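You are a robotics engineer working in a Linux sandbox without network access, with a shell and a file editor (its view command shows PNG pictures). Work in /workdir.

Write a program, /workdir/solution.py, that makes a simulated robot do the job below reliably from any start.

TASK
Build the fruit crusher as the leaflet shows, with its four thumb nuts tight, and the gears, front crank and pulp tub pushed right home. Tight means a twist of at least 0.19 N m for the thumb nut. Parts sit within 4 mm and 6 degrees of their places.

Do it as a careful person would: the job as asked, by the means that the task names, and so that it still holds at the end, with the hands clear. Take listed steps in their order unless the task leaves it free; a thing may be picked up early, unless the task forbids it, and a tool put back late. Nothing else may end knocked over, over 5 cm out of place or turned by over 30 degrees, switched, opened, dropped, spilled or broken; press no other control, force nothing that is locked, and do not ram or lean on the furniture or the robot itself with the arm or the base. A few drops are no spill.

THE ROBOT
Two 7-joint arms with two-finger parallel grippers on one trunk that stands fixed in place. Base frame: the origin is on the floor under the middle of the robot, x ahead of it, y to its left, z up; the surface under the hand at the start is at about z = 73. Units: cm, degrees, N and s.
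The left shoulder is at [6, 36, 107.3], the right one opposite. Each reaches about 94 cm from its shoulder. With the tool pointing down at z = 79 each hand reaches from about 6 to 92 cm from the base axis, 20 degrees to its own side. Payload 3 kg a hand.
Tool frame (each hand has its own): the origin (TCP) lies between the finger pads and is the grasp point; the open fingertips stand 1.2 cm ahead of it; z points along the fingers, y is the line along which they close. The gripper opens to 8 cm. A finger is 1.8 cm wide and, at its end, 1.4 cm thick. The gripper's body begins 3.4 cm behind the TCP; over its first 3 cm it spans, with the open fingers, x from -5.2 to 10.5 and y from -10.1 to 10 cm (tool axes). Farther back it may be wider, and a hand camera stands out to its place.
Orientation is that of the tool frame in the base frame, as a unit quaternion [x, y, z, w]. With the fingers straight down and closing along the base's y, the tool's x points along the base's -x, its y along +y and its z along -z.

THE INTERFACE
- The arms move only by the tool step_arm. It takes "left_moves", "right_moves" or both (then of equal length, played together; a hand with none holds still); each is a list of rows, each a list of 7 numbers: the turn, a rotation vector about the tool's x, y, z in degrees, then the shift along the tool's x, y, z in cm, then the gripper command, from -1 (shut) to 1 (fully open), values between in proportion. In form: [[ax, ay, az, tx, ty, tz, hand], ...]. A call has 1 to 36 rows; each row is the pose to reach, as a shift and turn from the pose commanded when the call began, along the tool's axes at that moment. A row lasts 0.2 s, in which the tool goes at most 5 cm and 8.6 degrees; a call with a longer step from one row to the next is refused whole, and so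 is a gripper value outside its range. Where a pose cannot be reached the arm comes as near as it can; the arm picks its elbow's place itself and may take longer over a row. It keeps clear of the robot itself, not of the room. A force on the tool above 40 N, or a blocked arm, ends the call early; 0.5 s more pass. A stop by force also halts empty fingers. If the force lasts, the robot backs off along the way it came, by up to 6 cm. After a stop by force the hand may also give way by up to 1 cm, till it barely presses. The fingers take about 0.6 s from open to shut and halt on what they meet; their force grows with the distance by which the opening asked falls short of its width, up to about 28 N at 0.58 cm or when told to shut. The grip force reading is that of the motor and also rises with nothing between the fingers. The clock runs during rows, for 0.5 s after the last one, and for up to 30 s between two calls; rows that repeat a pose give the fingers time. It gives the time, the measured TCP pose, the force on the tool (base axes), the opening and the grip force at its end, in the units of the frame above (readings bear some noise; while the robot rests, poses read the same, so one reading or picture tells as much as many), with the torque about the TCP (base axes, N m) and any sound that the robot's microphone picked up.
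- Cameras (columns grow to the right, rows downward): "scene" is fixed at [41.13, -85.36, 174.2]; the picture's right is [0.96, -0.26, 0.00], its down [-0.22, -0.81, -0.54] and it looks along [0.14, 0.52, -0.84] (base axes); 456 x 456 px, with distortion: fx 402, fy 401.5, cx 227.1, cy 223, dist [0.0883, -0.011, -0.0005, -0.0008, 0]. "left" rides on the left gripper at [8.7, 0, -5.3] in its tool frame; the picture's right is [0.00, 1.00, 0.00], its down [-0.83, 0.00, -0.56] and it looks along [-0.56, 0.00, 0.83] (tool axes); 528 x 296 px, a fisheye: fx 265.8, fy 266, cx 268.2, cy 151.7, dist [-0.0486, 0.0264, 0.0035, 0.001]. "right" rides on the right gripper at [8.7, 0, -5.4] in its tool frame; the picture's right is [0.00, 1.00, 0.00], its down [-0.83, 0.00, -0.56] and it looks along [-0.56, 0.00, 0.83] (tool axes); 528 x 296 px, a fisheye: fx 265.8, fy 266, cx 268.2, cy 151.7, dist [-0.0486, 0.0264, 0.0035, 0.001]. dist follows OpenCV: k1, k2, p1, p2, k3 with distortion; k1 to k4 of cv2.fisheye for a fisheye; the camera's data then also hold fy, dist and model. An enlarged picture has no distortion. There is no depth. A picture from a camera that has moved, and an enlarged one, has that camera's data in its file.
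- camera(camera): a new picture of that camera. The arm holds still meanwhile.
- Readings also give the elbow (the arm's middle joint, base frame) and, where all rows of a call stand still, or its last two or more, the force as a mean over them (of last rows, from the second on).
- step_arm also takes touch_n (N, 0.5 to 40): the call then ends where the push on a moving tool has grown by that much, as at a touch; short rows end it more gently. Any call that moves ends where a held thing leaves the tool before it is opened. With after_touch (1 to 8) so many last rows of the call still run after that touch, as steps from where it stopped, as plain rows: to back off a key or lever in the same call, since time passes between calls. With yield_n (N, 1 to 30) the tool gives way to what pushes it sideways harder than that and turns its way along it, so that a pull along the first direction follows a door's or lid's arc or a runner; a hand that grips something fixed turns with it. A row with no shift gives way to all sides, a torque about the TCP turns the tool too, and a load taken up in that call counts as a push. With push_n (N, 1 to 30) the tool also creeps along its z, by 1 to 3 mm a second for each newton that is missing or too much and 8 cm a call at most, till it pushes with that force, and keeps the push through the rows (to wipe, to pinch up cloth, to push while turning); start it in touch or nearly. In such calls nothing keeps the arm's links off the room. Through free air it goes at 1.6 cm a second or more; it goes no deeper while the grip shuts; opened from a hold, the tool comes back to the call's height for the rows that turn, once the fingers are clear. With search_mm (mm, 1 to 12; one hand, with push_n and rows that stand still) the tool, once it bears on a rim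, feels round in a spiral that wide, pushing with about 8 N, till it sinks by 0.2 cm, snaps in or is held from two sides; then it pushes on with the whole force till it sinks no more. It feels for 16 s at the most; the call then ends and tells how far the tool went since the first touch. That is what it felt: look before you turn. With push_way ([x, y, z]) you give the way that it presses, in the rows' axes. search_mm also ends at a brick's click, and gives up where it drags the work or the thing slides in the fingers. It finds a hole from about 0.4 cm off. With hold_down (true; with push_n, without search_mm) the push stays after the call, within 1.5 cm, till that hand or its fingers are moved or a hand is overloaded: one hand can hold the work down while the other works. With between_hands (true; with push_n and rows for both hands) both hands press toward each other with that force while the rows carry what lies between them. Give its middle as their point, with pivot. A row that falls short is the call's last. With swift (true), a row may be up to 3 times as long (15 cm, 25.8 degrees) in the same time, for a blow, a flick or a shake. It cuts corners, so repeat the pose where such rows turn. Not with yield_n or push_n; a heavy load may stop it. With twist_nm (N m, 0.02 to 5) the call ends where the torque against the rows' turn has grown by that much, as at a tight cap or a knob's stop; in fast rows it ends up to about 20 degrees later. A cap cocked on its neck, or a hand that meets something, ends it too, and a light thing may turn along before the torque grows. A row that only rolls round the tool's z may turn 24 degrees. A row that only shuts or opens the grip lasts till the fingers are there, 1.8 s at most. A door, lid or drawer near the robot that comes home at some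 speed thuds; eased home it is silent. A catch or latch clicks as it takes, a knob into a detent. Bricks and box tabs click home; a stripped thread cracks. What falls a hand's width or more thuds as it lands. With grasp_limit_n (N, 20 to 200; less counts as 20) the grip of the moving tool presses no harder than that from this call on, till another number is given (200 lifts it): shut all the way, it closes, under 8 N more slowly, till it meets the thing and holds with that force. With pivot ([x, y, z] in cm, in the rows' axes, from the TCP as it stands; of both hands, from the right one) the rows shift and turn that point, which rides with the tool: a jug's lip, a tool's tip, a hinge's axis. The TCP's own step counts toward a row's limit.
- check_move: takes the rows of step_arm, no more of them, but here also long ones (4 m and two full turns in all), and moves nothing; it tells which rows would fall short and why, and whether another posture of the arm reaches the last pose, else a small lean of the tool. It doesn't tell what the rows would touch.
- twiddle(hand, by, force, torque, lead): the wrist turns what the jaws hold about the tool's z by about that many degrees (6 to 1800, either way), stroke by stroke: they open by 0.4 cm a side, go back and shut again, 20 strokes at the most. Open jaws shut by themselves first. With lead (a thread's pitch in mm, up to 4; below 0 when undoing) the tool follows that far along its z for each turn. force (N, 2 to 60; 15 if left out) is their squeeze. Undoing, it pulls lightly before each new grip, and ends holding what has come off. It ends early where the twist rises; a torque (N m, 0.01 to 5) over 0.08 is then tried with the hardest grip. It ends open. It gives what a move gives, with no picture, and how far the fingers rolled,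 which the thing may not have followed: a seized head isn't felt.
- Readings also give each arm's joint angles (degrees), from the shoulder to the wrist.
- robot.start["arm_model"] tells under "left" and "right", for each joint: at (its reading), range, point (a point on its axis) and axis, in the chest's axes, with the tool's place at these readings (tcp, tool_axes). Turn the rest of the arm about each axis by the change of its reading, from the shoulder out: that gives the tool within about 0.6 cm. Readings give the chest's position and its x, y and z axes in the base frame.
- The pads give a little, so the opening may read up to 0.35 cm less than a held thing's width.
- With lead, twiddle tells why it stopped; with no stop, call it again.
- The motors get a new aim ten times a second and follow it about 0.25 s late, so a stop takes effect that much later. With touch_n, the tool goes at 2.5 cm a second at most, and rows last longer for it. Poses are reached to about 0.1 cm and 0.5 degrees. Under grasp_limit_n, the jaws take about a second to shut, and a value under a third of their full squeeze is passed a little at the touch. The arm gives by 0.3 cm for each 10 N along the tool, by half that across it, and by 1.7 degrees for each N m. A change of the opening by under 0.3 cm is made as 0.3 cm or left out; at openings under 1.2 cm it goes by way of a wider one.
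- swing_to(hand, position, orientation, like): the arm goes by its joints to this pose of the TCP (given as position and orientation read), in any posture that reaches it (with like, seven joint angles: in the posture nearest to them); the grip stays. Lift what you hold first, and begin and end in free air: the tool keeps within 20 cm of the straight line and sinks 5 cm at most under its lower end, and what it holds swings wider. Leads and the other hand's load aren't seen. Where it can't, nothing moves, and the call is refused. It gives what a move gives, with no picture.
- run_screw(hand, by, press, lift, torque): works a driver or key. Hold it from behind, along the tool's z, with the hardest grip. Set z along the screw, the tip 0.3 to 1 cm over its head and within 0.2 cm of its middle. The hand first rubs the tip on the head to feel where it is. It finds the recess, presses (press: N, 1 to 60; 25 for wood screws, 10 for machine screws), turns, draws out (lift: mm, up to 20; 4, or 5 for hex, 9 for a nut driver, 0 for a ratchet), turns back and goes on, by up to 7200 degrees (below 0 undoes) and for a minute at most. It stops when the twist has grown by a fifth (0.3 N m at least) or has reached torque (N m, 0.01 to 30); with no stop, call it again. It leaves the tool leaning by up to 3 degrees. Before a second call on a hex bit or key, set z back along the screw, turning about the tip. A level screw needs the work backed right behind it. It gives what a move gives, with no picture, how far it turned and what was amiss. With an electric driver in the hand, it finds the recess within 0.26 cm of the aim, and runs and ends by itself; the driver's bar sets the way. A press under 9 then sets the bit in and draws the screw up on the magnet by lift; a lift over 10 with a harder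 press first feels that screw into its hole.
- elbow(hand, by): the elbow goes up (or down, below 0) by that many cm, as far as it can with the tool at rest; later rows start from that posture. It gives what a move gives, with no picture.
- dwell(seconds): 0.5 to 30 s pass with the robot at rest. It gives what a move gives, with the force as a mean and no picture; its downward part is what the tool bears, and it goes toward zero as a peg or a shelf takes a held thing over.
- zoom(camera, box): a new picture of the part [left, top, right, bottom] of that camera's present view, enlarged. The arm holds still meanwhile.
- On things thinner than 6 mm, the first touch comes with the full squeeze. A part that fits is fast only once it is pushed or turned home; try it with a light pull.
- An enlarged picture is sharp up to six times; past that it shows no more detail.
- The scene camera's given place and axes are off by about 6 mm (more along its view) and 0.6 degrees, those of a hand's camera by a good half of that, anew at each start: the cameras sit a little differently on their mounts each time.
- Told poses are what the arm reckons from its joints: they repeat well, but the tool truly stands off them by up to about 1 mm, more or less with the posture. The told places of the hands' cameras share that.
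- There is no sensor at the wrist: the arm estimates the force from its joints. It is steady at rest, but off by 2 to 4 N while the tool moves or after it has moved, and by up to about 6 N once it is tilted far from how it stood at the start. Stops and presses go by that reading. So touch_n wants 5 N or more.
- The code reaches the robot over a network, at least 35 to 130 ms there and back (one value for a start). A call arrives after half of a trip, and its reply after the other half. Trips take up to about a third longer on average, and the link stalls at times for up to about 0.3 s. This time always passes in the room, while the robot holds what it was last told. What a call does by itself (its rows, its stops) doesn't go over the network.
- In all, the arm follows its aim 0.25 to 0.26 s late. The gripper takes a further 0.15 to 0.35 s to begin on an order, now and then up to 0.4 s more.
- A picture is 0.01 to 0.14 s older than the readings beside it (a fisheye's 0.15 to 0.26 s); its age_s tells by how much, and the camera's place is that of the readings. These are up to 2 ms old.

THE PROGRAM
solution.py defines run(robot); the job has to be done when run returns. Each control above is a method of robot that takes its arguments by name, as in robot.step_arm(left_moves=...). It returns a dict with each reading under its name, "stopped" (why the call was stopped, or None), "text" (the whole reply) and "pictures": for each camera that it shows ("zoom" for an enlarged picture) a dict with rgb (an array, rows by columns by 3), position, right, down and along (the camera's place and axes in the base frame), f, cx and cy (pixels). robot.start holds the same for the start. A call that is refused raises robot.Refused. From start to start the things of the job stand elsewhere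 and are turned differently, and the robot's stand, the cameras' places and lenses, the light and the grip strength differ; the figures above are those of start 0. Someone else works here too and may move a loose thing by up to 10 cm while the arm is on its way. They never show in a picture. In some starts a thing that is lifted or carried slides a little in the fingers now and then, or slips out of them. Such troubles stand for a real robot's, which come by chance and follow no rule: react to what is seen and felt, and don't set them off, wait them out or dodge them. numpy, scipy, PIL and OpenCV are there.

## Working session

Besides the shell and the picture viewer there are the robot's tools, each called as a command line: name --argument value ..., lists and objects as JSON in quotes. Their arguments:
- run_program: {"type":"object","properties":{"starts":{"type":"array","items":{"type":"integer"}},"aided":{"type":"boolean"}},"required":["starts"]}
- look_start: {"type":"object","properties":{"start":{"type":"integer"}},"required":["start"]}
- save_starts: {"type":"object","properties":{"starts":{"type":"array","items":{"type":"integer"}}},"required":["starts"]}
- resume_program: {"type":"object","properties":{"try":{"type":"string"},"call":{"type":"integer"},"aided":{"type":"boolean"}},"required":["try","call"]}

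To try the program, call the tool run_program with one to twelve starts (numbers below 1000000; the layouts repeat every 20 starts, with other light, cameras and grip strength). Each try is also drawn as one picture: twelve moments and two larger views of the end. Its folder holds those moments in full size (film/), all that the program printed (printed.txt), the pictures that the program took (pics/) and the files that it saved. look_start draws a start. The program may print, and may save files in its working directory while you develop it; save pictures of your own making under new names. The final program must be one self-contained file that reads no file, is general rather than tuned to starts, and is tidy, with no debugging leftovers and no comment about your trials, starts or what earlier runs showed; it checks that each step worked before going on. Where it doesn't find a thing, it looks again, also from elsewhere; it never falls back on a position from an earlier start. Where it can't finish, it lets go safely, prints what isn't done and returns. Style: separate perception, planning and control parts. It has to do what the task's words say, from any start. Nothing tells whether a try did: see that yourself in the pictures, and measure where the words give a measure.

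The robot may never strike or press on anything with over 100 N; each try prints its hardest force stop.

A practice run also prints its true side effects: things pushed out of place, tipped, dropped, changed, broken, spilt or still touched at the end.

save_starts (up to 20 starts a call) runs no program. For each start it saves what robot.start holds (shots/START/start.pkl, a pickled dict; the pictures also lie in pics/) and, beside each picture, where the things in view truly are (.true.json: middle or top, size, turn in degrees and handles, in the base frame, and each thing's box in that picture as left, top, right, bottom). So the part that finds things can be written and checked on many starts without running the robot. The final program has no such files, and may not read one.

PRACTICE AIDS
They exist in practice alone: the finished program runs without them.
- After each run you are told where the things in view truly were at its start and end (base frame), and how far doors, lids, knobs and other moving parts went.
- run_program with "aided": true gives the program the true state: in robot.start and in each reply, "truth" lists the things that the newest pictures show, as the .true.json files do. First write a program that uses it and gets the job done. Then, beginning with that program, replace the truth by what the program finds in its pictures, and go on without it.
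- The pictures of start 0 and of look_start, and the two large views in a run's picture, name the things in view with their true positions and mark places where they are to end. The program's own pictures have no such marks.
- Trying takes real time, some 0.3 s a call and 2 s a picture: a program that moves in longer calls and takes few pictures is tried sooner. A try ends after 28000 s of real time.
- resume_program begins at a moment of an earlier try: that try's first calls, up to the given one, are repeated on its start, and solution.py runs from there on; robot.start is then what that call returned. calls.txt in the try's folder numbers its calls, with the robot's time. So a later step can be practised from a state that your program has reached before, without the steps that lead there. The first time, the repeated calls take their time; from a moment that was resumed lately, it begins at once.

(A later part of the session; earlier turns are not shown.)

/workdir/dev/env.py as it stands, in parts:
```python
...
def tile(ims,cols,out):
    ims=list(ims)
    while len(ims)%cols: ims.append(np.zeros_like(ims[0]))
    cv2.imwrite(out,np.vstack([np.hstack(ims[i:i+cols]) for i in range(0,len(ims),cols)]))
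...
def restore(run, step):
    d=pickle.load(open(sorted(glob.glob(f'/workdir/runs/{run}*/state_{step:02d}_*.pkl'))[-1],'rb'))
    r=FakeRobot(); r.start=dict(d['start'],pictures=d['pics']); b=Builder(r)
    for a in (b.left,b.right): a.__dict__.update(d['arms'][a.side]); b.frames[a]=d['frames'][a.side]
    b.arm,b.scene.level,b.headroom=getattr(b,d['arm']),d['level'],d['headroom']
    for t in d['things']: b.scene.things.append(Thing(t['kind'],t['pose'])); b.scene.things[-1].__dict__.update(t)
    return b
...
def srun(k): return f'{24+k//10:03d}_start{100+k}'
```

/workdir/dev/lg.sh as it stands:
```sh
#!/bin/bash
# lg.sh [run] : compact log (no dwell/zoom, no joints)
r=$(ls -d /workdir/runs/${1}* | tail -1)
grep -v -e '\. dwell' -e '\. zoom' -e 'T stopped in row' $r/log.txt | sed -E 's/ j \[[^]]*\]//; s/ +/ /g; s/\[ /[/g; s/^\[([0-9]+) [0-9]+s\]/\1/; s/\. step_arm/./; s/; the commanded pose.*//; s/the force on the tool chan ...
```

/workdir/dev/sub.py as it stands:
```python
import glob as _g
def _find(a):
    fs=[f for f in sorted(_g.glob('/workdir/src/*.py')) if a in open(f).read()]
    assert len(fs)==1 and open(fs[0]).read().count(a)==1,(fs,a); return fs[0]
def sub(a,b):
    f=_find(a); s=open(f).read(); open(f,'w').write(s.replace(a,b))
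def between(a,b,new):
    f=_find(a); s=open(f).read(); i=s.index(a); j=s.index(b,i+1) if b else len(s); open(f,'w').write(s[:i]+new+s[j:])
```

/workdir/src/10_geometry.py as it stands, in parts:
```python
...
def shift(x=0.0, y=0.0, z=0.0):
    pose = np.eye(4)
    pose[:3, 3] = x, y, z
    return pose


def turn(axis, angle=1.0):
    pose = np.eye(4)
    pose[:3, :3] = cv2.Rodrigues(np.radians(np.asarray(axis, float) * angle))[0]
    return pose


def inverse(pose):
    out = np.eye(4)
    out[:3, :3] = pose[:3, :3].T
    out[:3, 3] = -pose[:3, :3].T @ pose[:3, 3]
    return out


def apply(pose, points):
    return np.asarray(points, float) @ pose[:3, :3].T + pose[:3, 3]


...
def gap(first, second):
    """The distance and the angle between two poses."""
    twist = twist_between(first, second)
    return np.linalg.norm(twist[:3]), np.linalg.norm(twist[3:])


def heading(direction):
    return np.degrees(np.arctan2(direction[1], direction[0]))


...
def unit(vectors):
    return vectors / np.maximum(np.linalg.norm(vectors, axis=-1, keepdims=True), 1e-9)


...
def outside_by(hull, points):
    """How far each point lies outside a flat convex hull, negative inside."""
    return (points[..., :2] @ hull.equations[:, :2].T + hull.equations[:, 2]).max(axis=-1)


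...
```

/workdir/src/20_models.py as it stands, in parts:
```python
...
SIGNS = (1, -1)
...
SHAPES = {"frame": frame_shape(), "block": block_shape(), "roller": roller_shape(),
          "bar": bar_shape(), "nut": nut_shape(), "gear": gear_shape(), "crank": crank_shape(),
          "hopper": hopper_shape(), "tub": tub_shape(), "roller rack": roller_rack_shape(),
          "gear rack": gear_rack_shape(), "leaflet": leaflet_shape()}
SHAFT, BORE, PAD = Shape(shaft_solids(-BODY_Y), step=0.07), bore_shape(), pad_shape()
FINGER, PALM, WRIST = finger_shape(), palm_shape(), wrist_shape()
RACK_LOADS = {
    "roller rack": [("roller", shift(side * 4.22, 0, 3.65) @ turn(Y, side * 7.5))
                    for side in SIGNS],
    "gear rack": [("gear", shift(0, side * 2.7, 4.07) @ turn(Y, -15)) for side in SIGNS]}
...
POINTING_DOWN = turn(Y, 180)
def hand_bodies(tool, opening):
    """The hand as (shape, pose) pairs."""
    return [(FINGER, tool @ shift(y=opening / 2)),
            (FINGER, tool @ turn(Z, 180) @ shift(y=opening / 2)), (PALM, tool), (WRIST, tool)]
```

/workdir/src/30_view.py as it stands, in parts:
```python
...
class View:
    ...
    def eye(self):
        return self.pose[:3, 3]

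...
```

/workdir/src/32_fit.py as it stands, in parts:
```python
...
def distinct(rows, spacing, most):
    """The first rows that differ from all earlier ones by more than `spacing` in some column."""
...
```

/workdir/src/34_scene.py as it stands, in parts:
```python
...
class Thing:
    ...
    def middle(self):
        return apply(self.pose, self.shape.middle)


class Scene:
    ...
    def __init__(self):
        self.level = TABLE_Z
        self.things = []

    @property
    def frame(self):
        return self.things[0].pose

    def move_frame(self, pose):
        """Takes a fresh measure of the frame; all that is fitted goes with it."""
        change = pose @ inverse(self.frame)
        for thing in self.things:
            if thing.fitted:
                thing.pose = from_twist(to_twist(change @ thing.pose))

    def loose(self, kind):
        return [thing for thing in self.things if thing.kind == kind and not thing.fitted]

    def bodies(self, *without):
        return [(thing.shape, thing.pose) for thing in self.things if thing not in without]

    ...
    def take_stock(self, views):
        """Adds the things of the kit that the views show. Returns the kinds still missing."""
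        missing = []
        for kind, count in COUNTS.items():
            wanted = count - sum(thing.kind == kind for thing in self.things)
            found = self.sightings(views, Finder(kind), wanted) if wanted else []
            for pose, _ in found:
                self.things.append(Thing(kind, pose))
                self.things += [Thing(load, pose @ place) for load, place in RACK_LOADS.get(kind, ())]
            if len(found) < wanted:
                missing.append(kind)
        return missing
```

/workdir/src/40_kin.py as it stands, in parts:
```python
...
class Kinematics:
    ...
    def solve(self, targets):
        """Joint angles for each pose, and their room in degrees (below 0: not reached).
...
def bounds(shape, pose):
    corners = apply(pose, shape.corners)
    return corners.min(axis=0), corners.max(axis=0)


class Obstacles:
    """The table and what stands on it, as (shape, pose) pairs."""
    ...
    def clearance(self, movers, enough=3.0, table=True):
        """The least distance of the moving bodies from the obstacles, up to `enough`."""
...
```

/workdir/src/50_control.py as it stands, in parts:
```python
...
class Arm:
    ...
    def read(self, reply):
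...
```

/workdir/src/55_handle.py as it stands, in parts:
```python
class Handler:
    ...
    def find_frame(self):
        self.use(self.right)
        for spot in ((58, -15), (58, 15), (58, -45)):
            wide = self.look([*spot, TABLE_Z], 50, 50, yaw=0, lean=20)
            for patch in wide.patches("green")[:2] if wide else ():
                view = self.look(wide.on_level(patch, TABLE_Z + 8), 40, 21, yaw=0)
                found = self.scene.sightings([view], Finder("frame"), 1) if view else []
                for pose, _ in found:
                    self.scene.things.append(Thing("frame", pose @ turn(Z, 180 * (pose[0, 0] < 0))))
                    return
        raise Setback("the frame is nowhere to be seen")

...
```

View /workdir/view/all_b.png

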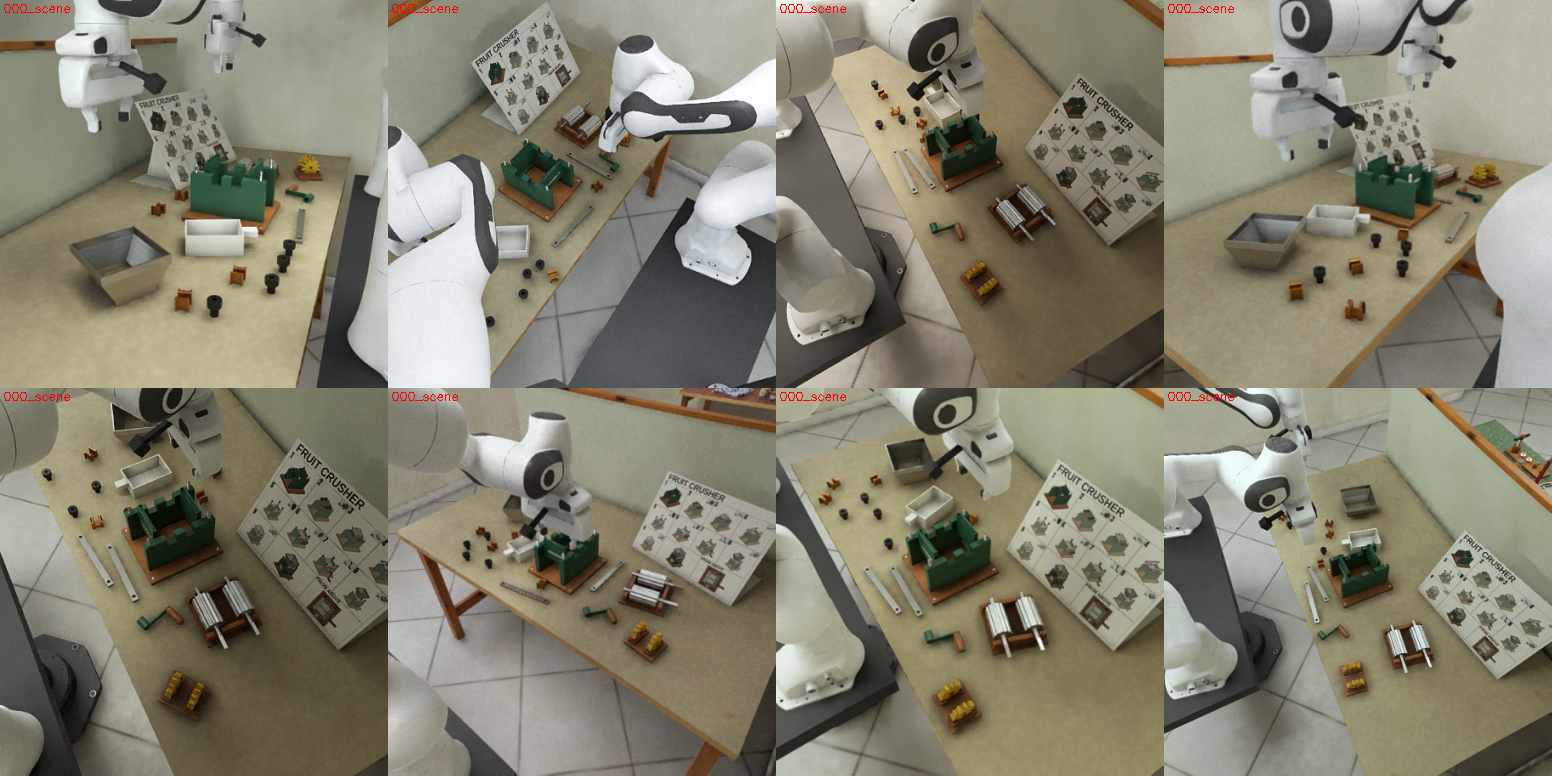

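```bash
cd /workdir && cat >> dev/env.py <<'EOF'
def topmap(b, extra=(), txt='', sc=3.6):
    im=np.full((int(90*sc),int(130*sc),3),255,np.uint8)
    P=lambda p:np.round(np.c_[(58-p[:,1])*sc,(102-p[:,0])*sc]).astype(np.int32)
    col={'block':(0,120,255),'nut':(0,0,0),'gear':(0,200,230),'frame':(0,130,0),'crank':(0,130,0)}
    for a in (b.left,b.right):
        for r in (27,80): cv2.circle(im,tuple(P(a.kinematics.shoulder[None])[0].tolist()),int(r*sc),(255,200,200) if a is b.left else (200,200,255),1,cv2.LINE_AA)
    for t in b.scene.things:
        for s in t.shape.solids: cv2.polylines(im,[cv2.convexHull(P(apply(t.pose,s)))],True,col.get(t.kind,(110,110,110)),1,cv2.LINE_AA)
    for sh,T,c in extra:
        for s in sh.solids: cv2.polylines(im,[cv2.convexHull(P(apply(T,s)))],True,c,1,cv2.LINE_AA)
    cv2.putText(im,txt,(3,16),0,0.55,(0,0,255),1); cv2.rectangle(im,(0,0),im.shape[1::-1],(0,0,0))
    return im
EOF
cat > /tmp/m.py <<'EOF'
exec(open('/workdir/dev/env.py').read())
tile([topmap(restore(srun(k),1),txt=str(k)) for k in range(20)],4,'/workdir/view/maps.png')
EOF
python3 /tmp/m.py
```

```text
(no output)
```

View /workdir/view/maps.png

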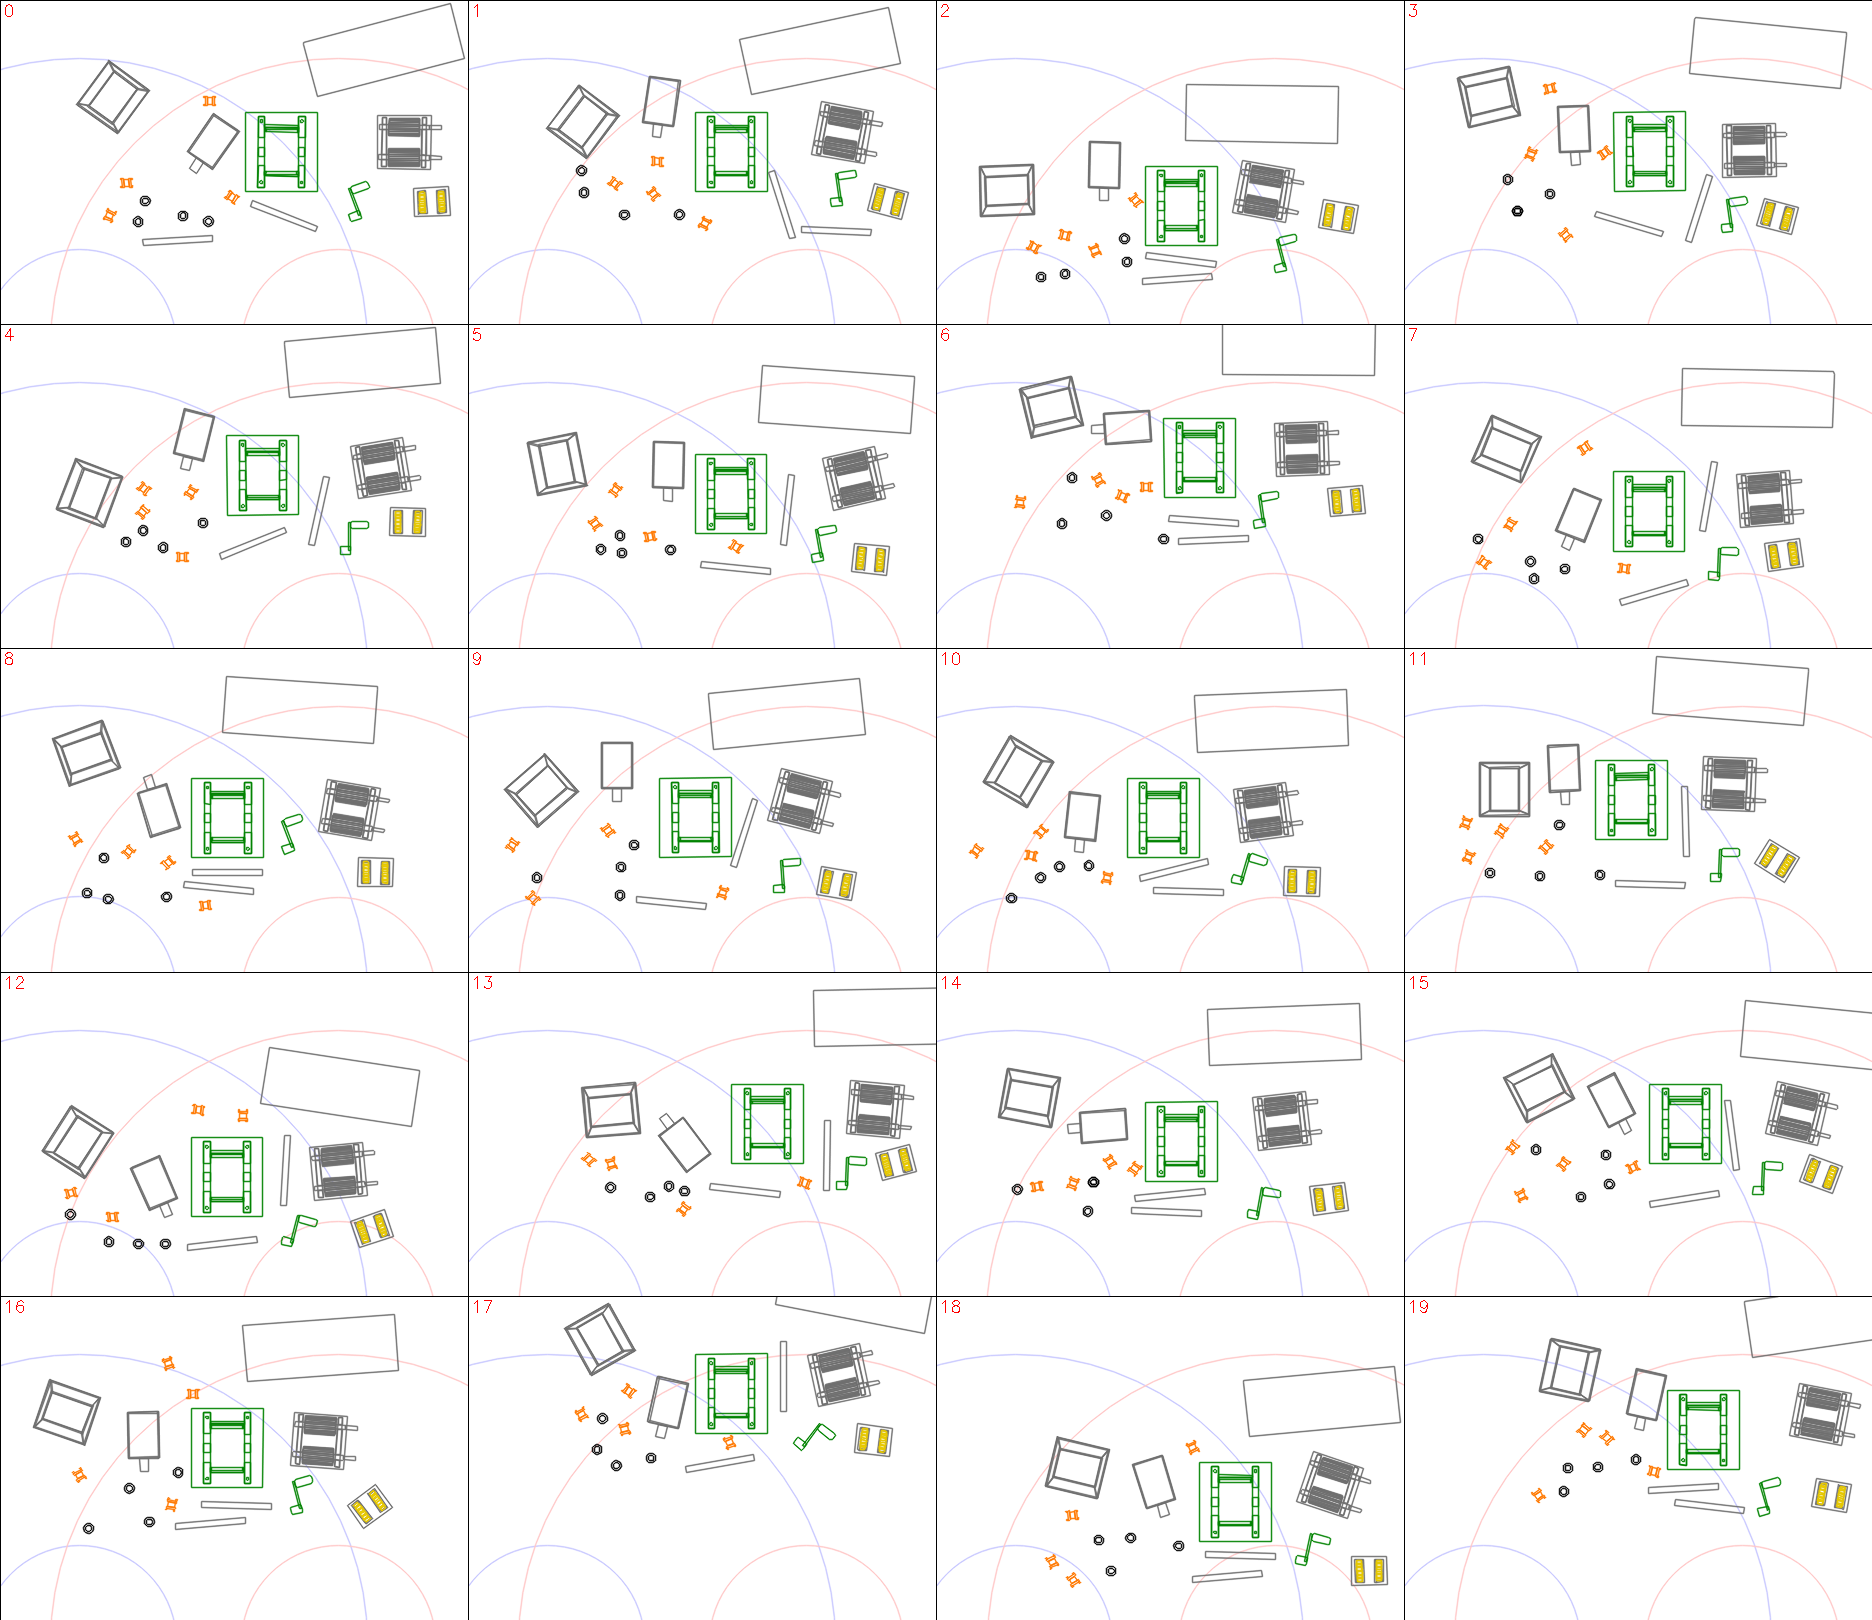

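```bash
cd /workdir && dev/lg.sh 014 200 | grep -E 'slide|inspect|=====|load|line up' | sed -n 1,50p; echo; dev/lg.sh 023 200 | grep -v -E '^[0-9]+ \. [lr] ' | grep -v -E ' frame '
```

```text
0 ===== 0 survey ()
71 ===== 1 block (1, 1)
82 load block [0.03 0.02 -0.03 -0.13 0.07 0.15] 0.917
82 line up [0. -0.05 -1.26 -0.23 -0.48 0.07]
85 load block [0.06 0.02 -0.03 -0.12 0.11 0.19] 0.93
85 line up [0.01 -0.07 -0.01 0.05 -0.09 0.08]
86 slide [0.06 0.03 -0.05 0.41 -0.14 -0.08] None
87 slide [-0.06 -0.01 0.03 -0.05 0.09 -0.08] None
88 slide [0.04 -0.01 0.08 -0.28 -0.25 -0.08] None
92 inspect block [2.63 5.6 11.2 0.21 -0.18 0. ] 0.91
92 ===== 2 block (-1, 1)
104 load block [0.01 -0.01 -0. 0.11 0.56 0.17] 0.924
104 line up [-0.13 -0.11 -1.12 -0.2 -0.25 0.34]
107 load block [0. -0.01 -0.02 0.04 0.41 -0.17] 0.918
107 line up [0.01 -0.03 -0.03 0.25 0.12 -0.38]
108 slide [-0.03 0.01 -0.01 -0.25 -0.12 0.39] None
109 slide [0.02 -0.03 -0.03 0.55 0.11 -0.08] None
110 slide [-0.02 0. 0.05 -0.25 -0.01 -0.07] None
114 inspect block [-2.58 5.61 11.16 0.09 0.71 -0.07] 0.934
114 ===== 3 block (1, -1)
124 load block [0.05 -0.04 0.02 -0.13 0.95 -0.04] 0.919
124 line up [-0.29 -0.11 -1.19 0.55 0.52 -0.35]
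127 load block [0.09 -0.01 -0.02 -0.13 0.77 -0.08] 0.904
127 line up [0.12 -0.02 -0.03 -0.01 -0.12 0.15]
128 slide [0.03 -0.05 -0.03 0.01 0.12 -0.15] None
129 slide [0. 0.03 0.06 0.12 -0.56 -0.15] None
130 slide [-0. 0.03 0.13 0.01 0.12 0.31] None
134 inspect block [2.63 -5.57 11.17 -0.21 0.69 0.19] 0.911
134 ===== 4 block (-1, -1)
145 load block [0.34 0.01 0. 0.12 0.23 1.13] 0.896
145 line up [-0.48 -0.19 -1.1 0.22 -0.14 1.16]
148 load block [0.33 0. 0. 0.03 0.17 1.46] 0.905
148 line up [-0.08 0.01 -0.11 -0.18 0.05 -0.17]
149 slide [0.01 0.05 -0.01 -0.17 0.17 -0.29] None
150 slide [0.01 -0. -0. 0.18 -0.05 0.29] None
151 slide [0.04 -0.06 0.19 0.06 -0.05 -0.29] None
155 inspect block [-2.66 -5.63 11.14 -0.27 0.39 -0.3 ] 0.939
155 ===== 5 roller (1,)
166 load roller [-0.05 -0.1 -0.29 -0.16 2.44 -0.6 ] 0.511
166 line up [-0.1 0.06 -2.49 2.35 -0.3 -0.58]
169 load roller [-0.03 -0.14 -0.24 -0.11 3.3 -0.31] 0.39
169 load roller [-0.02 -0.15 0.05 0.2 10.23 -0.01] 0.678
169 line up [-0.08 -0.01 0.31 7.59 0.35 0.5 ]
172 load roller [-0.05 -0.15 0.03 0.01 10.72 -0.13] 0.645
172 line up [0.01 -0.01 -0. 1.02 -0. -0.05]
175 load roller [-0.05 -0.13 0. 0.09 10.88 -0.07] 0.638
175 line up [-0.04 -0.05 0.02 -0.24 -0.01 -0.07]
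176 slide [-0.11 -0.02 0.03 0.24 -0.15 0.05] None
177 slide [0.03 -0.01 0.21 0.57 0.2 -0.16] None
178 slide [-0. 0.02 -0.11 -0.58 0.18 0. ] None

261 ===== 10 nut (-1, 1)
261 ===== 11 nut (1, -1)
261 ===== 12 nut (-1, -1)
261 ===== 13 gear (1,)
265 locate gear [-0.05 -0.17 0.02 0.06 -0.13 0.03] 0.85
265 bore [0.13 0.59 0.16]
268 locate gear [-0.03 -0.17 0.05 0.08 -0.13 -0.02] 0.843
268 bore [0.1 0.49 0.08]
268 move right gear [39.78 -43.61 77.14] 2.097
270 . elbow r 0 {'by': 30} p [39.73 -43.69 86.73] F [0.6 -0.8 0. ] w 2.59 g 0.0 
270 T right hand out of reach, approached as far as the arm can: row 1
272 locate gear [0.04 0.09 0.01 0.09 0.38 0.08] 0.908
278 load gear [0.02 0.05 -0.03 0.14 0.14 -0.06] 0.894
281 load gear [0. 0.07 -0.06 0.05 -0.02 0.04] 0.828
281 line up [0.23 -0.2 -1.39 0.1 0.36 -0.17]
284 load gear [-0.02 0.01 -0.04 0.2 0.05 0.26] 0.809
284 line up [-0.05 0.01 -0.07 0.1 0. 0.31]
284 shaft [0.11 -0.08 -0.04 0.02 -8.15 -0.02] 0.784
285 slide [-0.05 -0.03 -0.05 0.32 0.19 0.07] None
286 slide [-0.01 0.01 -0.03 -0.04 -0.15 0.02] None
287 slide [0.04 -0.04 -0.01 -0.04 -0.15 0.02] None
288 slide [-0.03 0.12 0.04 0.08 0.28 -0.02] None
292 inspect gear [2.58 -9.23 11.53 0.21 -6.29 0.05] 0.791
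295 shove 0.262 [-0.2 -3.5 -1.8]
296 shoved 0.039 [-0.2 -5.5 -2.7]
300 inspect gear [2.6 -7.62 11.53 0.34 -7.41 0.19] 0.803
300 ===== 14 gear (-1,)
300 move right gear [39.66 -49. 77.11] 2.261
303 locate gear [0.06 0.09 0.08 0.08 0.53 0.06] 0.915
309 load gear [0.02 0.03 0.11 -0.05 -0.41 -0.24] 0.851
312 load gear [0.03 0.04 0.05 -0.1 -0.61 -0.16] 0.86
312 line up [0.06 -0.03 -1.61 -0.08 0.14 0.25]
315 load gear [0.02 0.02 0.04 -0.21 -0.52 -0.19] 0.775
315 line up [0.07 -0.05 0.03 -0.16 0.22 0.37]
315 shaft [0.06 0.18 -0.04 0.15 1.64 0.11] 0.799
316 slide [0.02 -0.05 0.02 0.01 -0.24 0.23] None
317 slide [0.02 0.07 -0.05 0.24 0.23 0.2 ] None
318 slide [-0.03 -0.07 0.02 -0.15 0.12 -0.22] None
319 slide [-0.03 0.08 -0.02 0.24 -0.11 0.2 ] None
323 inspect gear [-2.67 -9.34 11.53 -0.36 -3.82 0.05] 0.828
326 shove 0.288 [-0.5 -3. -1.7]
327 shoved 0.061 [-0.3 -5.8 -1.7]
331 inspect gear [-2.65 -7.62 11.54 -0.12 -6.39 -0.19] 0.81
331 ===== 15 crank ()
334 shaft [-0.04 0.2 0.02 0.02 -6.53 0.16] 0.844
334 move right crank [50.49 -23.05 74.1 ] 1.458
337 locate crank [-0.11 -0.03 0.03 0.18 -0.39 -0.05] 0.757
343 load crank [-0.03 -0.14 0.04 0.1 0.17 0.78] 0.731
346 load crank [-0.18 -0.13 0.09 -0.09 0.23 0.41] 0.705
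346 line up [-0.12 -0.14 -1.32 -0.16 -0.21 -0.09]
349 load crank [-0.13 -0.11 0.05 -0.36 0.12 0.12] 0.615
349 line up [-0.1 -0.05 -0.01 0.04 -0.03 -0.43]
350 slide [-0.03 -0.02 -0.05 -0.02 0.2 0.03] None
351 slide [-0. -0.03 0.08 -0.02 0.03 -0.05] None
353 slide [0.01 -0.32 -0.07 -0.28 0.28 -0.28] None
357 inspect crank [-2.48 -8.88 11.54 0.88 82.2 -0.19] 0.71
360 shove 0.696 [0.4 -4.5 -0.8]
361 shoved 0.092 [0.3 -5.3 -1.5]
365 inspect crank [-2.44 -8.26 11.58 1.23 80.36 -0.12] 0.669
365 ===== 16 hopper ()
365 move left hopper [72.74 34.41 76.9 ] 0.552
370 locate hopper [0.17 -0.02 -0.05 -0.14 -0.05 0.05] 0.891
376 load hopper [0.06 -0. 0.05 -0.37 -0.09 -0.01] 0.865
380 load hopper [0.11 -0.08 0.07 -0.51 -0.03 -0.03] 0.825
380 line up [-0.07 -0.01 -1.54 0.28 0.23 -0.28]
383 load hopper [0.1 -0.1 0.06 -0.51 0.08 -0.01] 0.83
383 line up [0.04 0.13 -0.01 -0.37 0.35 -0.27]
384 slide [-0.03 0.07 -0.01 0.21 0.14 -0.21] None
385 slide [0.03 0.02 0.18 -0.2 0.06 -0.21] None
389 inspect hopper [0.08 0.05 14.55 -0.48 0.05 0.14] 0.833
389 ===== 17 tub ()
389 move left tub [58.68 14.86 75.53] 3.583
392 locate tub [0.17 -0.08 -0.08 0.04 0.15 0.03] 0.793
398 load tub [-0.09 -0.01 0.02 0.01 -0.54 0.02] 0.702
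403 load tub [0.02 -0.02 -0.01 -0.27 -0.42 -0.14] 0.681
403 line up [0.11 -0.05 -1.81 -0.51 -0.2 -0.05]
406 load tub [0.12 -0.05 -0.04 -0.22 -0.93 0.01] 0.603
406 line up [0.17 0.15 0.3 -0.09 0.79 -0.44]
409 load tub [0.22 0.01 -0.06 -0.37 -1.21 0.04] 0.69
409 line up [-0.07 -0.1 -0. 0.14 0.22 0.17]
410 slide [-0.02 -0.11 0.06 -0.14 -0.22 -0.17] None
411 slide [0. 0.14 -0.09 -0.06 0.12 0.29] None
412 slide [0.03 0.01 0.13 0.2 -0.34 -0.03] None
417 shove 0.349 [-3.2 1.5 0.9]
419 shoved -0.446 [-5.6 -0.9 1.3]
423 inspect tub [0.16 -0.01 1.61 0.09 -0.26 -0.02] 0.783
```

```bash
cd /workdir && dev/lg.sh 019 220 | grep -E 'slide|inspect|=====|load|line up' | sed -n 1,50p; echo; dev/lg.sh 020 260 | grep -E 'slide|inspect|=====|twiddle|nut z| T ' | tail -22
```

```text
155 ===== 5 roller (1,)
165 load roller [-0.03 -0.15 -0.13 -0.31 2.7 0.07] 0.896
169 load roller [-0.01 -0.11 -0.08 -0.31 2.85 -0.01] 0.819
169 line up [0.02 0.16 -1.55 0.08 0.01 -0.12]
172 load roller [0. -0.16 -0.07 0.03 2.62 -0.04] 0.788
172 line up [-0.01 0.02 0.02 -0.15 0.21 -0.36]
173 slide [0.05 -0.1 0.19 0.47 -0.21 -0.28] None
174 slide [-0.03 -0.15 0.01 0.29 0.16 -0.05] None
175 slide [-0.07 0.19 -0.22 -0.53 0.29 0.13] None
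176 slide [0.07 -0.28 0.29 0.49 -0.19 0.05] None
180 inspect roller [2.63 0.04 11.61 -0.07 0.71 0.2 ] 0.808
180 ===== 6 roller (-1,)
190 load roller [0.05 -0.13 -0.11 0.24 4.08 -0.03] 0.802
194 load roller [-0. -0.13 -0.07 -0.11 4.39 -0.03] 0.79
194 line up [-0.05 0.12 -1.43 0.22 -0.49 0.25]
197 load roller [0.09 -0.13 -0.07 -0.05 4.2 -0.07] 0.873
197 line up [-0.02 0.08 -0.14 -0.41 0.1 -0.25]
198 slide [0.03 -0.13 0.17 0.34 0.09 -0.17] None
199 slide [-0.05 -0.05 -0.04 0.01 -0.08 0.23] None
200 slide [0. 0.07 -0.2 -0.58 0.04 -0.08] None
201 slide [0.04 -0.21 0.37 0.77 0.02 0.08] None
205 inspect roller [-2.54 0.06 11.6 -0.08 2.44 -0.02] 0.789
205 ===== 7 bar (1,)
214 load bar [-0.09 -0.14 -0.06 0.07 -0.01 -0.09] 0.868
218 load bar [-0.09 0.04 -0.03 -0.22 0.24 0.02] 0.88
218 line up [0.03 -0.22 -1.55 -0.22 -0.07 0.5 ]
221 load bar [-0.11 0.04 -0.05 -0.26 0.29 0.07] 0.841
221 line up [0.02 0.03 0.02 -0.43 -0.03 -0.04]
222 slide [-0.02 -0.01 -0.04 -0.37 -0.09 0.04] None
223 slide [0. 0. 0.02 0.09 0.03 0.04] None
224 slide [-0.01 0.04 0.1 0.09 0.03 0.04] None
228 inspect bar [-0.02 5.63 12.98 -0. 0.11 -0.09] 0.949
228 ===== 8 bar (-1,)

228 ===== 8 bar (-1,)
228 ===== 9 nut (1, 1)
245 slide [-0.06 0.02 -0. -0.01 0.22 0.18] None
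246 slide [0.04 0.08 1.03 0.07 -0.11 0.19] stopped in row 14 (right hand): TOUCH
247 . twiddle r 0 {'by': 720, 'force': 15, 'torque': 0.3, 'lead': 1.25} p [63.5 0.6 90.87] F [-0.3 -2.5 -0.7] w 3.85 g 0.0 
247 T fingers rolled: 720.0 | strokes: 6
247 nut z [8.41 5.54 15.96]
250 . twiddle r 0 {'by': 720, 'force': 15, 'torque': 0.3, 'lead': 1.25} p [63.49 0.62 90.58] F [-1.2 -1.5 -0.2] w 3.85 g 0.2 
250 T fingers rolled: 720.0 | strokes: 6
250 nut z [8.41 5.53 15.67]
253 . twiddle r 0 {'by': 720, 'force': 15, 'torque': 0.3, 'lead': 1.25} p [63.51 0.65 90.31] F [-1.2 -2. -0.1] w 3.85 g 0.0 
253 T fingers rolled: 720.0 | strokes: 6
253 nut z [8.43 5.57 15.4 ]
256 . twiddle r 0 {'by': 720, 'force': 15, 'torque': 0.3, 'lead': 1.25} p [63.5 0.68 90.31] F [0.5 -1.6 -0.9] w 3.85 g 0.0 the twist at the wrist rose to the torque asked for
256 T fingers rolled: 121.0 | strokes: 4 | stopped: the twist at the wrist rose to the torque asked for
256 nut z [8.4 5.63 15.4 ]
261 inspect nut [8.51 5.6 15.02 -1.23 -0.25 53.87] 0.745
```

```bash
cd /workdir && cp -r src /tmp/src_backup_1 && cat > src/42_plan.py <<'EOF'


def tilted(yaw, lean=0):
    """The tool's attitude from above.

    At yaw 0 the jaws close along y and the camera is toward -x; `lean` raises the camera.
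    """
    return turn(Z, yaw) @ turn(Y, lean) @ POINTING_DOWN


def hold(point, yaw, lean=0):
    """The tool's pose with the middle of its pads at a point."""
    return shift(*point) @ tilted(yaw, lean) @ shift(z=-PAD_MIDDLE)


def viewpoints(arm, obstacles, target, distance, yaw, lean):
    """Clear, reachable tool poses that aim the camera at a point, nearest to the wish first."""
    lens = apply(arm.mount, [0, 0, distance])
    changes = sorted(itertools.product(range(-90, 91, 30), range(-40, 41, 10)),
                     key=lambda change: abs(change[0]) + 2 * abs(change[1]))
    poses = [shift(*target) @ tilted(yaw + swing, lean + tip) @ shift(*-lens)
             for swing, tip in changes if -35 <= lean + tip <= 45]
    for pose, room in zip(poses, arm.kinematics.solve(poses)[1]):
        if room > 8 and obstacles.clearance(hand_bodies(pose, 8)) >= 3:
            yield pose


Grip = collections.namedtuple("Grip", "pose width cost", defaults=[0])
Move = collections.namedtuple("Move", "cost thing arm grip symmetry goal")
Stroke = collections.namedtuple("Stroke", "cost thing arm opening path")

PAD_MIDDLE, HOVER, SPARE_OPENING, HANG = 0.33, 7.5, 1.2, 60
STATIONS = {"right": [(-12, -4), (-14, -22), (-8, -38), (14, -38), (24, -24), (16, -4)],
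            "left": [(16, 20), (14, 46), (-8, 46), (-10, 26), (-14, 8)]}
AS_IT_LIES = [np.eye(4)]
HALF_TURNS = [np.eye(4), turn(Z, 180)]
QUARTER_ROLLS = [turn(Y, angle) for angle in range(0, 360, 90)]
SYMMETRIES = {
    "block": HALF_TURNS, "hopper": HALF_TURNS, "crank": AS_IT_LIES, "tub": AS_IT_LIES,
    "roller": [roll @ turn(Y, play) for roll in QUARTER_ROLLS for play in (0, 7.5, -7.5, 17, -17)],
    "bar": [half @ turn(X, angle) for half in HALF_TURNS for angle in (0, 180)],
    "gear": [half @ roll for half in HALF_TURNS for roll in QUARTER_ROLLS],
    "nut": [turn(Z, angle) for angle in range(0, 360, 30)]}
# Grips with which a part can go to its seat.
FITTING_GRIPS = {
    "block": [Grip(hold((0, 0, 0.57), yaw, lean), 2.5, abs(lean) / 30)
              for yaw in (0, 180) for lean in (0, 15, -15, 30)],
    "roller": [Grip(hold((0, -8.35, 0), 90, lean), 0.9, (lean + 18) / 9) for lean in (-18, -9, 0)],
    "bar": [Grip(hold((x, 0, 0.66 + abs(lean) / 130), yaw, lean), 1.68, abs(x) / 3 + abs(lean) / 30)
            for x in (0, 2.6, -2.6) for yaw in (0, 180) for lean in (0, 15, -15)],
    "nut": [Grip(hold((0, 0, 1.35), yaw, lean), 2.64, abs(lean) / 2)
            for yaw in range(0, 360, 30) for lean in (0, 6, -6)],
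    "gear": [Grip(turn(Y, roll) @ hold((0, 0, 1.75), yaw), 1.39)
             for roll in (0, 15, -15, 30) for yaw in (0, 180)],
    "crank": [Grip(hold((0, -1.25, 0.1), yaw), 2.19, yaw > 90) for yaw in (90, 270)],
    "hopper": [Grip(hold((x, y, 7.2), yaw + 90 * (y == 0), lean), 0.3, abs(lean) / 30)
               for x, y in ((0, 6.85), (0, -6.85), (7.35, 0), (-7.35, 0))
               for yaw in (0, 180) for lean in (0, 20)],
    "tub": [Grip(hold((-8.7, 0, 3.6), yaw, lean), 2.4, abs(lean) / 30)
            for yaw in (0, 180) for lean in (0, 15, -15)]}
# Where else a part can be pinched to shift it: a point, the way the jaws close, and the width.
PINCHES = {
    "block": [((0, 0, 0), Y, 2.5), ((0, 0.9, 0), X, 3.3), ((0, -0.9, 0), X, 3.3),
              ((0, 0, 0), (1.65, 1.25, 0), 4.14), ((0, 0, 0), (1.65, -1.25, 0), 4.14)],
    "roller": [((0, 0, 0), apply(turn(Y, roll), X), 4.96) for roll in range(0, 180, 30)],
    "bar": [((x, 0, 0), Y, 1.68) for x in (0, 3, -3, 5, -5, 7, -7, 8.8, -8.8)],
    "nut": [((0, 0, 0.9), apply(turn(Z, yaw), X), 2.64) for yaw in range(0, 180, 30)],
    "gear": [((0, 0, 0), Y, 1.39)],
    "crank": [((0, -1.25, 0), X, 2.19), ((7, -4.6, 0), X, 2.14), ((3.5, -2.62, 0), Y, 0.55)],
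    "hopper": [((0, side * 6.85, 7.2), Y, 0.3) for side in SIGNS]
    + [((side * 7.35, 0, 7.2), X, 0.3) for side in SIGNS],
    "tub": [((-8.7, 0, 3.6), Y, 2.4), ((6.25, 0, 4.2), X, 0.3)]
    + [((-0.8, side * 4.15, 4.2), Y, 0.3) for side in SIGNS]}


def carrying_grips(thing, level):
    """Grips from above on a part, however it lies."""
    grips = []
    top = bounds(thing.shape, thing.pose)[1][2]
    for point, closing, width in PINCHES[thing.kind]:
        point, closing = apply(thing.pose, point), unit(thing.pose[:3, :3] @ closing)
        point[2] = max(point[2], top - max(1.3, width / 2))
        lever = np.linalg.norm((point - thing.middle)[:2])
        for side, lean in itertools.product(SIGNS, (0, 15, -15, 30, 42)):
            tool = hold(point, heading(closing) + 90 * side, lean)
            tool[2, 3] += max(0, level + 0.2 - bounds(FINGER, tool)[0][2])
            if abs(closing[2]) < 0.27:
                grips.append(Grip(inverse(thing.pose) @ tool, width, lever / 4 + width / 3))
    return grips


def way_out(kind, grip, pose):
    """The poses through which a part is lifted.

    A roller held by its square is too heavy to stay level, so it is swung up to hang.
    """
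    if kind != "roller" or grip.width > 1:
        return [shift(z=height) @ pose for height in (2.5, 5)]
    hinge = shift(*apply(pose, [0, 6.1, 0]) - 0.65 * Z) @ turn(Z, heading(pose[:3, 1]) - 90)
    swing = [shift(z=tilt / HANG) @ hinge @ turn(X, -tilt) @ inverse(hinge) @ pose
             for tilt in np.linspace(0, HANG, 7)[1:]]
    return swing + [shift(z=4) @ swing[-1]]


def pushes(point, way, run_up, attitudes):
    """For each attitude, tool poses that come down and then drive the fingertips to a point."""
    paths = []
    for attitude in attitudes:
        corners = PAD.corners * [1, 0, 1]
        tip = corners[np.argmax(apply(attitude, corners) @ (way - Z))]
        end = shift(*point) @ attitude @ shift(*-tip)
        start = shift(*-run_up * way) @ end
        paths.append([shift(z=5) @ start, start, end])
    return paths


def cheapest(plans):
    return min(filter(None, plans), key=lambda plan: plan.cost, default=None)


class Planner:
    """Chooses which arm works on which part, and how."""

    def __init__(self, scene, arms):
        self.scene, self.arms = scene, arms

    def _obstacles(self, thing):
        return Obstacles(self.scene.level, self.scene.bodies(thing))

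    @staticmethod
    def _strain(arm, paths):
        """For each list of tool poses, a cost for nearness to the arm's limits; inf if beyond."""
        room = arm.kinematics.solve([pose for path in paths for pose in path])[1]
        room = np.minimum.reduceat(room, np.cumsum([0] + [len(path) for path in paths[:-1]]))
        return np.where(room > 2, 1.5 * (1 - np.minimum(room, 24) / 24) ** 2, np.inf)

    @staticmethod
    def _tightness(obstacles, path, opening, least):
        """A cost for how near the hand comes to things; inf if it is nearer than `least`."""
        room = 1.0
        for shape, pose in (body for tool in path for body in hand_bodies(tool, opening)):
            room = obstacles.clearance([(shape, pose)], room, table=False)
            height = bounds(shape, pose)[0][2] - obstacles.level
            if room <= least or height < (0 if shape is FINGER else 0.5):
                return np.inf
        return 2 * (1 - room)

    def move(self, thing, pose, symmetries, grips, goals):
        """The cheapest way of taking a part from a pose to one of the goals, or None.

        A goal is a list of the part's poses on its way in; it is let go at the last one.
        """
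        picks, puts = {}, {}
        for (g, grip), (s, symmetry) in itertools.product(enumerate(grips), enumerate(symmetries)):
            tool = pose @ symmetry @ grip.pose
            if tool[2, 2] < -0.6:
                lift = way_out(thing.kind, grip, pose @ symmetry)
                picks[g, s] = [tool, tool @ shift(z=-3), tool @ shift(z=-HOVER),
                               lift[-1] @ grip.pose, shift(z=5) @ lift[-1] @ grip.pose]
        for g, (k, goal) in itertools.product({g for g, _ in picks}, enumerate(goals)):
            if (goal[-1] @ grips[g].pose)[2, 2] < -0.6:
                puts[g, k] = [step @ grips[g].pose for step in goal[::-1]]
                puts[g, k].append(puts[g, k][0] @ shift(z=-4))
        if not puts:
            return None
        obstacles = self._obstacles(thing)

        @functools.cache
        def tightness(g, index, picking):
            if picking:
                return self._tightness(obstacles, picks[g, index], grips[g].width + SPARE_OPENING, 0.15)
            return self._tightness(obstacles, puts[g, index], grips[g].width + 0.3, 0)

        options = []
        for arm in self.arms:
            pick_strain = dict(zip(picks, self._strain(arm, list(picks.values()))))
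            put_strain = dict(zip(puts, self._strain(arm, list(puts.values()))))
            for (g, s), k in itertools.product(picks, range(len(goals))):
                if np.isfinite(strain := pick_strain[g, s] + put_strain.get((g, k), np.inf)):
                    first, last = picks[g, s][0], puts[g, k][0]
                    distance, angle = gap(first, last)
                    slant = 2 + first[2, 2] + last[2, 2]
                    cost = grips[g].cost + strain + distance / 100 + angle / 400 + 6 * slant
                    options.append((cost, g, s, k, arm))
        best = Move(np.inf, *[None] * 5)
        for cost, g, s, k, arm in sorted(options, key=lambda option: option[0]):
            for index, picking in ((s, True), (k, False)):
                if cost < best.cost:
                    cost += tightness(g, index, picking)
            if cost < best.cost:
                best = Move(cost, thing, arm, grips[g], symmetries[s], goals[k])
        return best if best.thing else None

    def stroke(self, thing, paths, opening):
        """The best of several paths of the empty hand, given in the frame's axes, or None."""
        placed = [[self.scene.frame @ pose for pose in path] for path in paths]
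        obstacles = self._obstacles(thing)
        costs = [self._tightness(obstacles, path, opening, 0.05) + rank / 10
                 for rank, path in enumerate(placed)]
        return cheapest(Stroke(cost, thing, arm, opening, path) for arm in self.arms
                        for path, cost in zip(paths, costs + self._strain(arm, placed))
                        if np.isfinite(cost))

    def resting_places(self, thing, attitude):
        """For free spots on the table, the roomiest and handiest first: the ways to set it there."""
        scene, shape = self.scene, thing.shape
        spots = apply(scene.frame, [(x, y, 0) for x in range(-24, 31, 2) for y in range(-50, 61, 2)])
        spots = spots[outside_by(scene.ground, spots) < 0]
        room = np.full(len(spots), 13.0)
        for other, pose in scene.bodies(thing):
            for corners in (apply(pose, solid) for solid in other.solids):
                below_hand = corners[:, 2].max() < scene.level + 4.2
                room = np.minimum(room, outside_by(ConvexHull(corners[:, :2]), spots) + 7 * below_hand)
        costs = np.linalg.norm(spots - thing.middle, axis=1) / 15 - room
        for arm in self.arms:
            reach = np.linalg.norm((spots - arm.kinematics.shoulder)[:, :2], axis=1)
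            costs += np.maximum(np.abs(reach - 53) - 18, 0) / 3
        centred = shift(*-apply(attitude, shape.middle)[:2], -bounds(shape, attitude)[0][2]) @ attitude
        obstacles = self._obstacles(thing)
        for spot in distinct(spots[np.argsort(costs)], 3, 40):
            poses = [shift(*spot[:2], scene.level) @ turn(Z, yaw) @ centred for yaw in range(0, 360, 30)]
            yield [pose for pose in poses
                   if outside_by(scene.ground, apply(pose, shape.corners)).max() < 1.5
                   and obstacles.clearance([(shape, pose)], 2, table=False) >= 2]

    def to_seat(self, thing, pose, way_in):
        return self.move(thing, pose, SYMMETRIES[thing.kind], FITTING_GRIPS[thing.kind], [way_in])

    def relay(self, thing, way_in):
        """A move that sets a part down where it can be taken to its seat from, or None."""
        grips = carrying_grips(thing, self.scene.level)
        if not self.move(thing, thing.pose, AS_IT_LIES, grips, [[thing.pose]]):
            return None
        found = []
        for poses in self.resting_places(thing, np.eye(4)):
            for pose in poses:
                onward = self.to_seat(thing, pose, way_in)
                first = onward and self.move(thing, thing.pose, AS_IT_LIES, grips,
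                                             [[shift(z=3) @ pose, pose]])
                if first:
                    found.append(first._replace(cost=first.cost + onward.cost))
            if len(found) >= 8:
                break
        return cheapest(found)

    def push_aside(self, thing, way_in):
        """A stroke that slides a bar sideways to where it can be gripped, or None."""
        place = inverse(self.scene.frame) @ thing.pose
        obstacles = self._obstacles(thing)
        for distance, side in itertools.product(range(2, 9), SIGNS):
            poses = [thing.pose @ shift(y=side * (distance + spare)) for spare in (-0.5, 0.5)]
            if all(obstacles.clearance([(thing.shape, pose)], 1, table=False) > 0.3
                   and self.to_seat(thing, pose, way_in) for pose in poses):
                way = side * place[:3, 1]
                point = apply(place, [0, side * (distance - 1.2), 0]) - 0.2 * Z
                attitudes = [tilted(heading(way) + yaw, sign * lean) for lean in (0, 15, 30, 42)
                             for yaw, sign in ((0, 1), (180, -1))]
                if stroke := self.stroke(thing, pushes(point, way, distance + 1, attitudes), 7):
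                    return stroke
        return None

    def next_action(self, kind, way_in):
        """What to do first to bring a loose part to its seat, or None.

        A part that lies on the frame goes first, and so do parts far from the right arm.
        """
        things = sorted(self.scene.loose(kind), key=lambda thing: -thing.middle[1])
        things = [thing for thing in things if thing.middle[2] > self.scene.level + 9] or things
        direct = [move._replace(cost=move.cost - thing.middle[1] / 8) for thing in things
                  if (move := self.to_seat(thing, thing.pose, way_in))]
        detours = (plan(thing, way_in) for plan in (self.relay, self.push_aside)[:1 + (kind == "bar")]
                   for thing in things)
        return cheapest(direct) or next(filter(None, detours), None)
EOF
python3 - <<'EOF'
exec(open('/workdir/dev/sub.py').read())
sub('''        self.things = []

    @property
    def frame(self):
        return self.things[0].pose
''','''        self.things = []
        self.footprints = np.zeros((0, 2))

    @property
    def frame(self):
        return self.things[0].pose

    @property
    def ground(self):
        """The part of the table that is known to be there, since things have stood round it."""
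        return ConvexHull(self.footprints)

    def add(self, kind, pose):
        self.things.append(Thing(kind, pose))
        self.footprints = np.vstack([self.footprints, apply(pose, SHAPES[kind].corners)[:, :2]])
        for load, place in RACK_LOADS.get(kind, ()):
            self.add(load, pose @ place)
''')
sub('''                self.things.append(Thing(kind, pose))
                self.things += [Thing(load, pose @ place) for load, place in RACK_LOADS.get(kind, ())]
''','''                self.add(kind, pose)
''')
sub('''self.scene.things.append(Thing("frame", pose @ turn(Z, 180 * (pose[0, 0] < 0))))''','''self.scene.add("frame", pose @ turn(Z, 180 * (pose[0, 0] < 0)))''')
EOF
```

```text
(no output)
```

```bash
cd /workdir && wc -l src/*.py && grep -n "def " src/42_plan.py && grep -n "scene.add\|def add\|def ground" src/*.py
```

```text
  192 src/10_geometry.py
  189 src/20_models.py
  154 src/30_view.py
  239 src/32_fit.py
  104 src/34_scene.py
  144 src/40_kin.py
  273 src/42_plan.py
   99 src/50_control.py
  221 src/55_handle.py
  187 src/60_job.py
 1802 total
3:def tilted(yaw, lean=0):
11:def hold(point, yaw, lean=0):
16:def viewpoints(arm, obstacles, target, distance, yaw, lean):
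76:def carrying_grips(thing, level):
92:def way_out(kind, grip, pose):
105:def pushes(point, way, run_up, attitudes):
117:def cheapest(plans):
124:    def __init__(self, scene, arms):
127:    def _obstacles(self, thing):
131:    def _strain(arm, paths):
138:    def _tightness(obstacles, path, opening, least):
148:    def move(self, thing, pose, symmetries, grips, goals):
169:        def tightness(g, index, picking):
194:    def stroke(self, thing, paths, opening):
204:    def resting_places(self, thing, attitude):
226:    def to_seat(self, thing, pose, way_in):
229:    def relay(self, thing, way_in):
246:    def push_aside(self, thing, way_in):
262:    def next_action(self, kind, way_in):
src/34_scene.py:43:    def ground(self):
src/34_scene.py:47:    def add(self, kind, pose):
src/55_handle.py:59:                    self.scene.add("frame", pose @ turn(Z, 180 * (pose[0, 0] < 0)))
```

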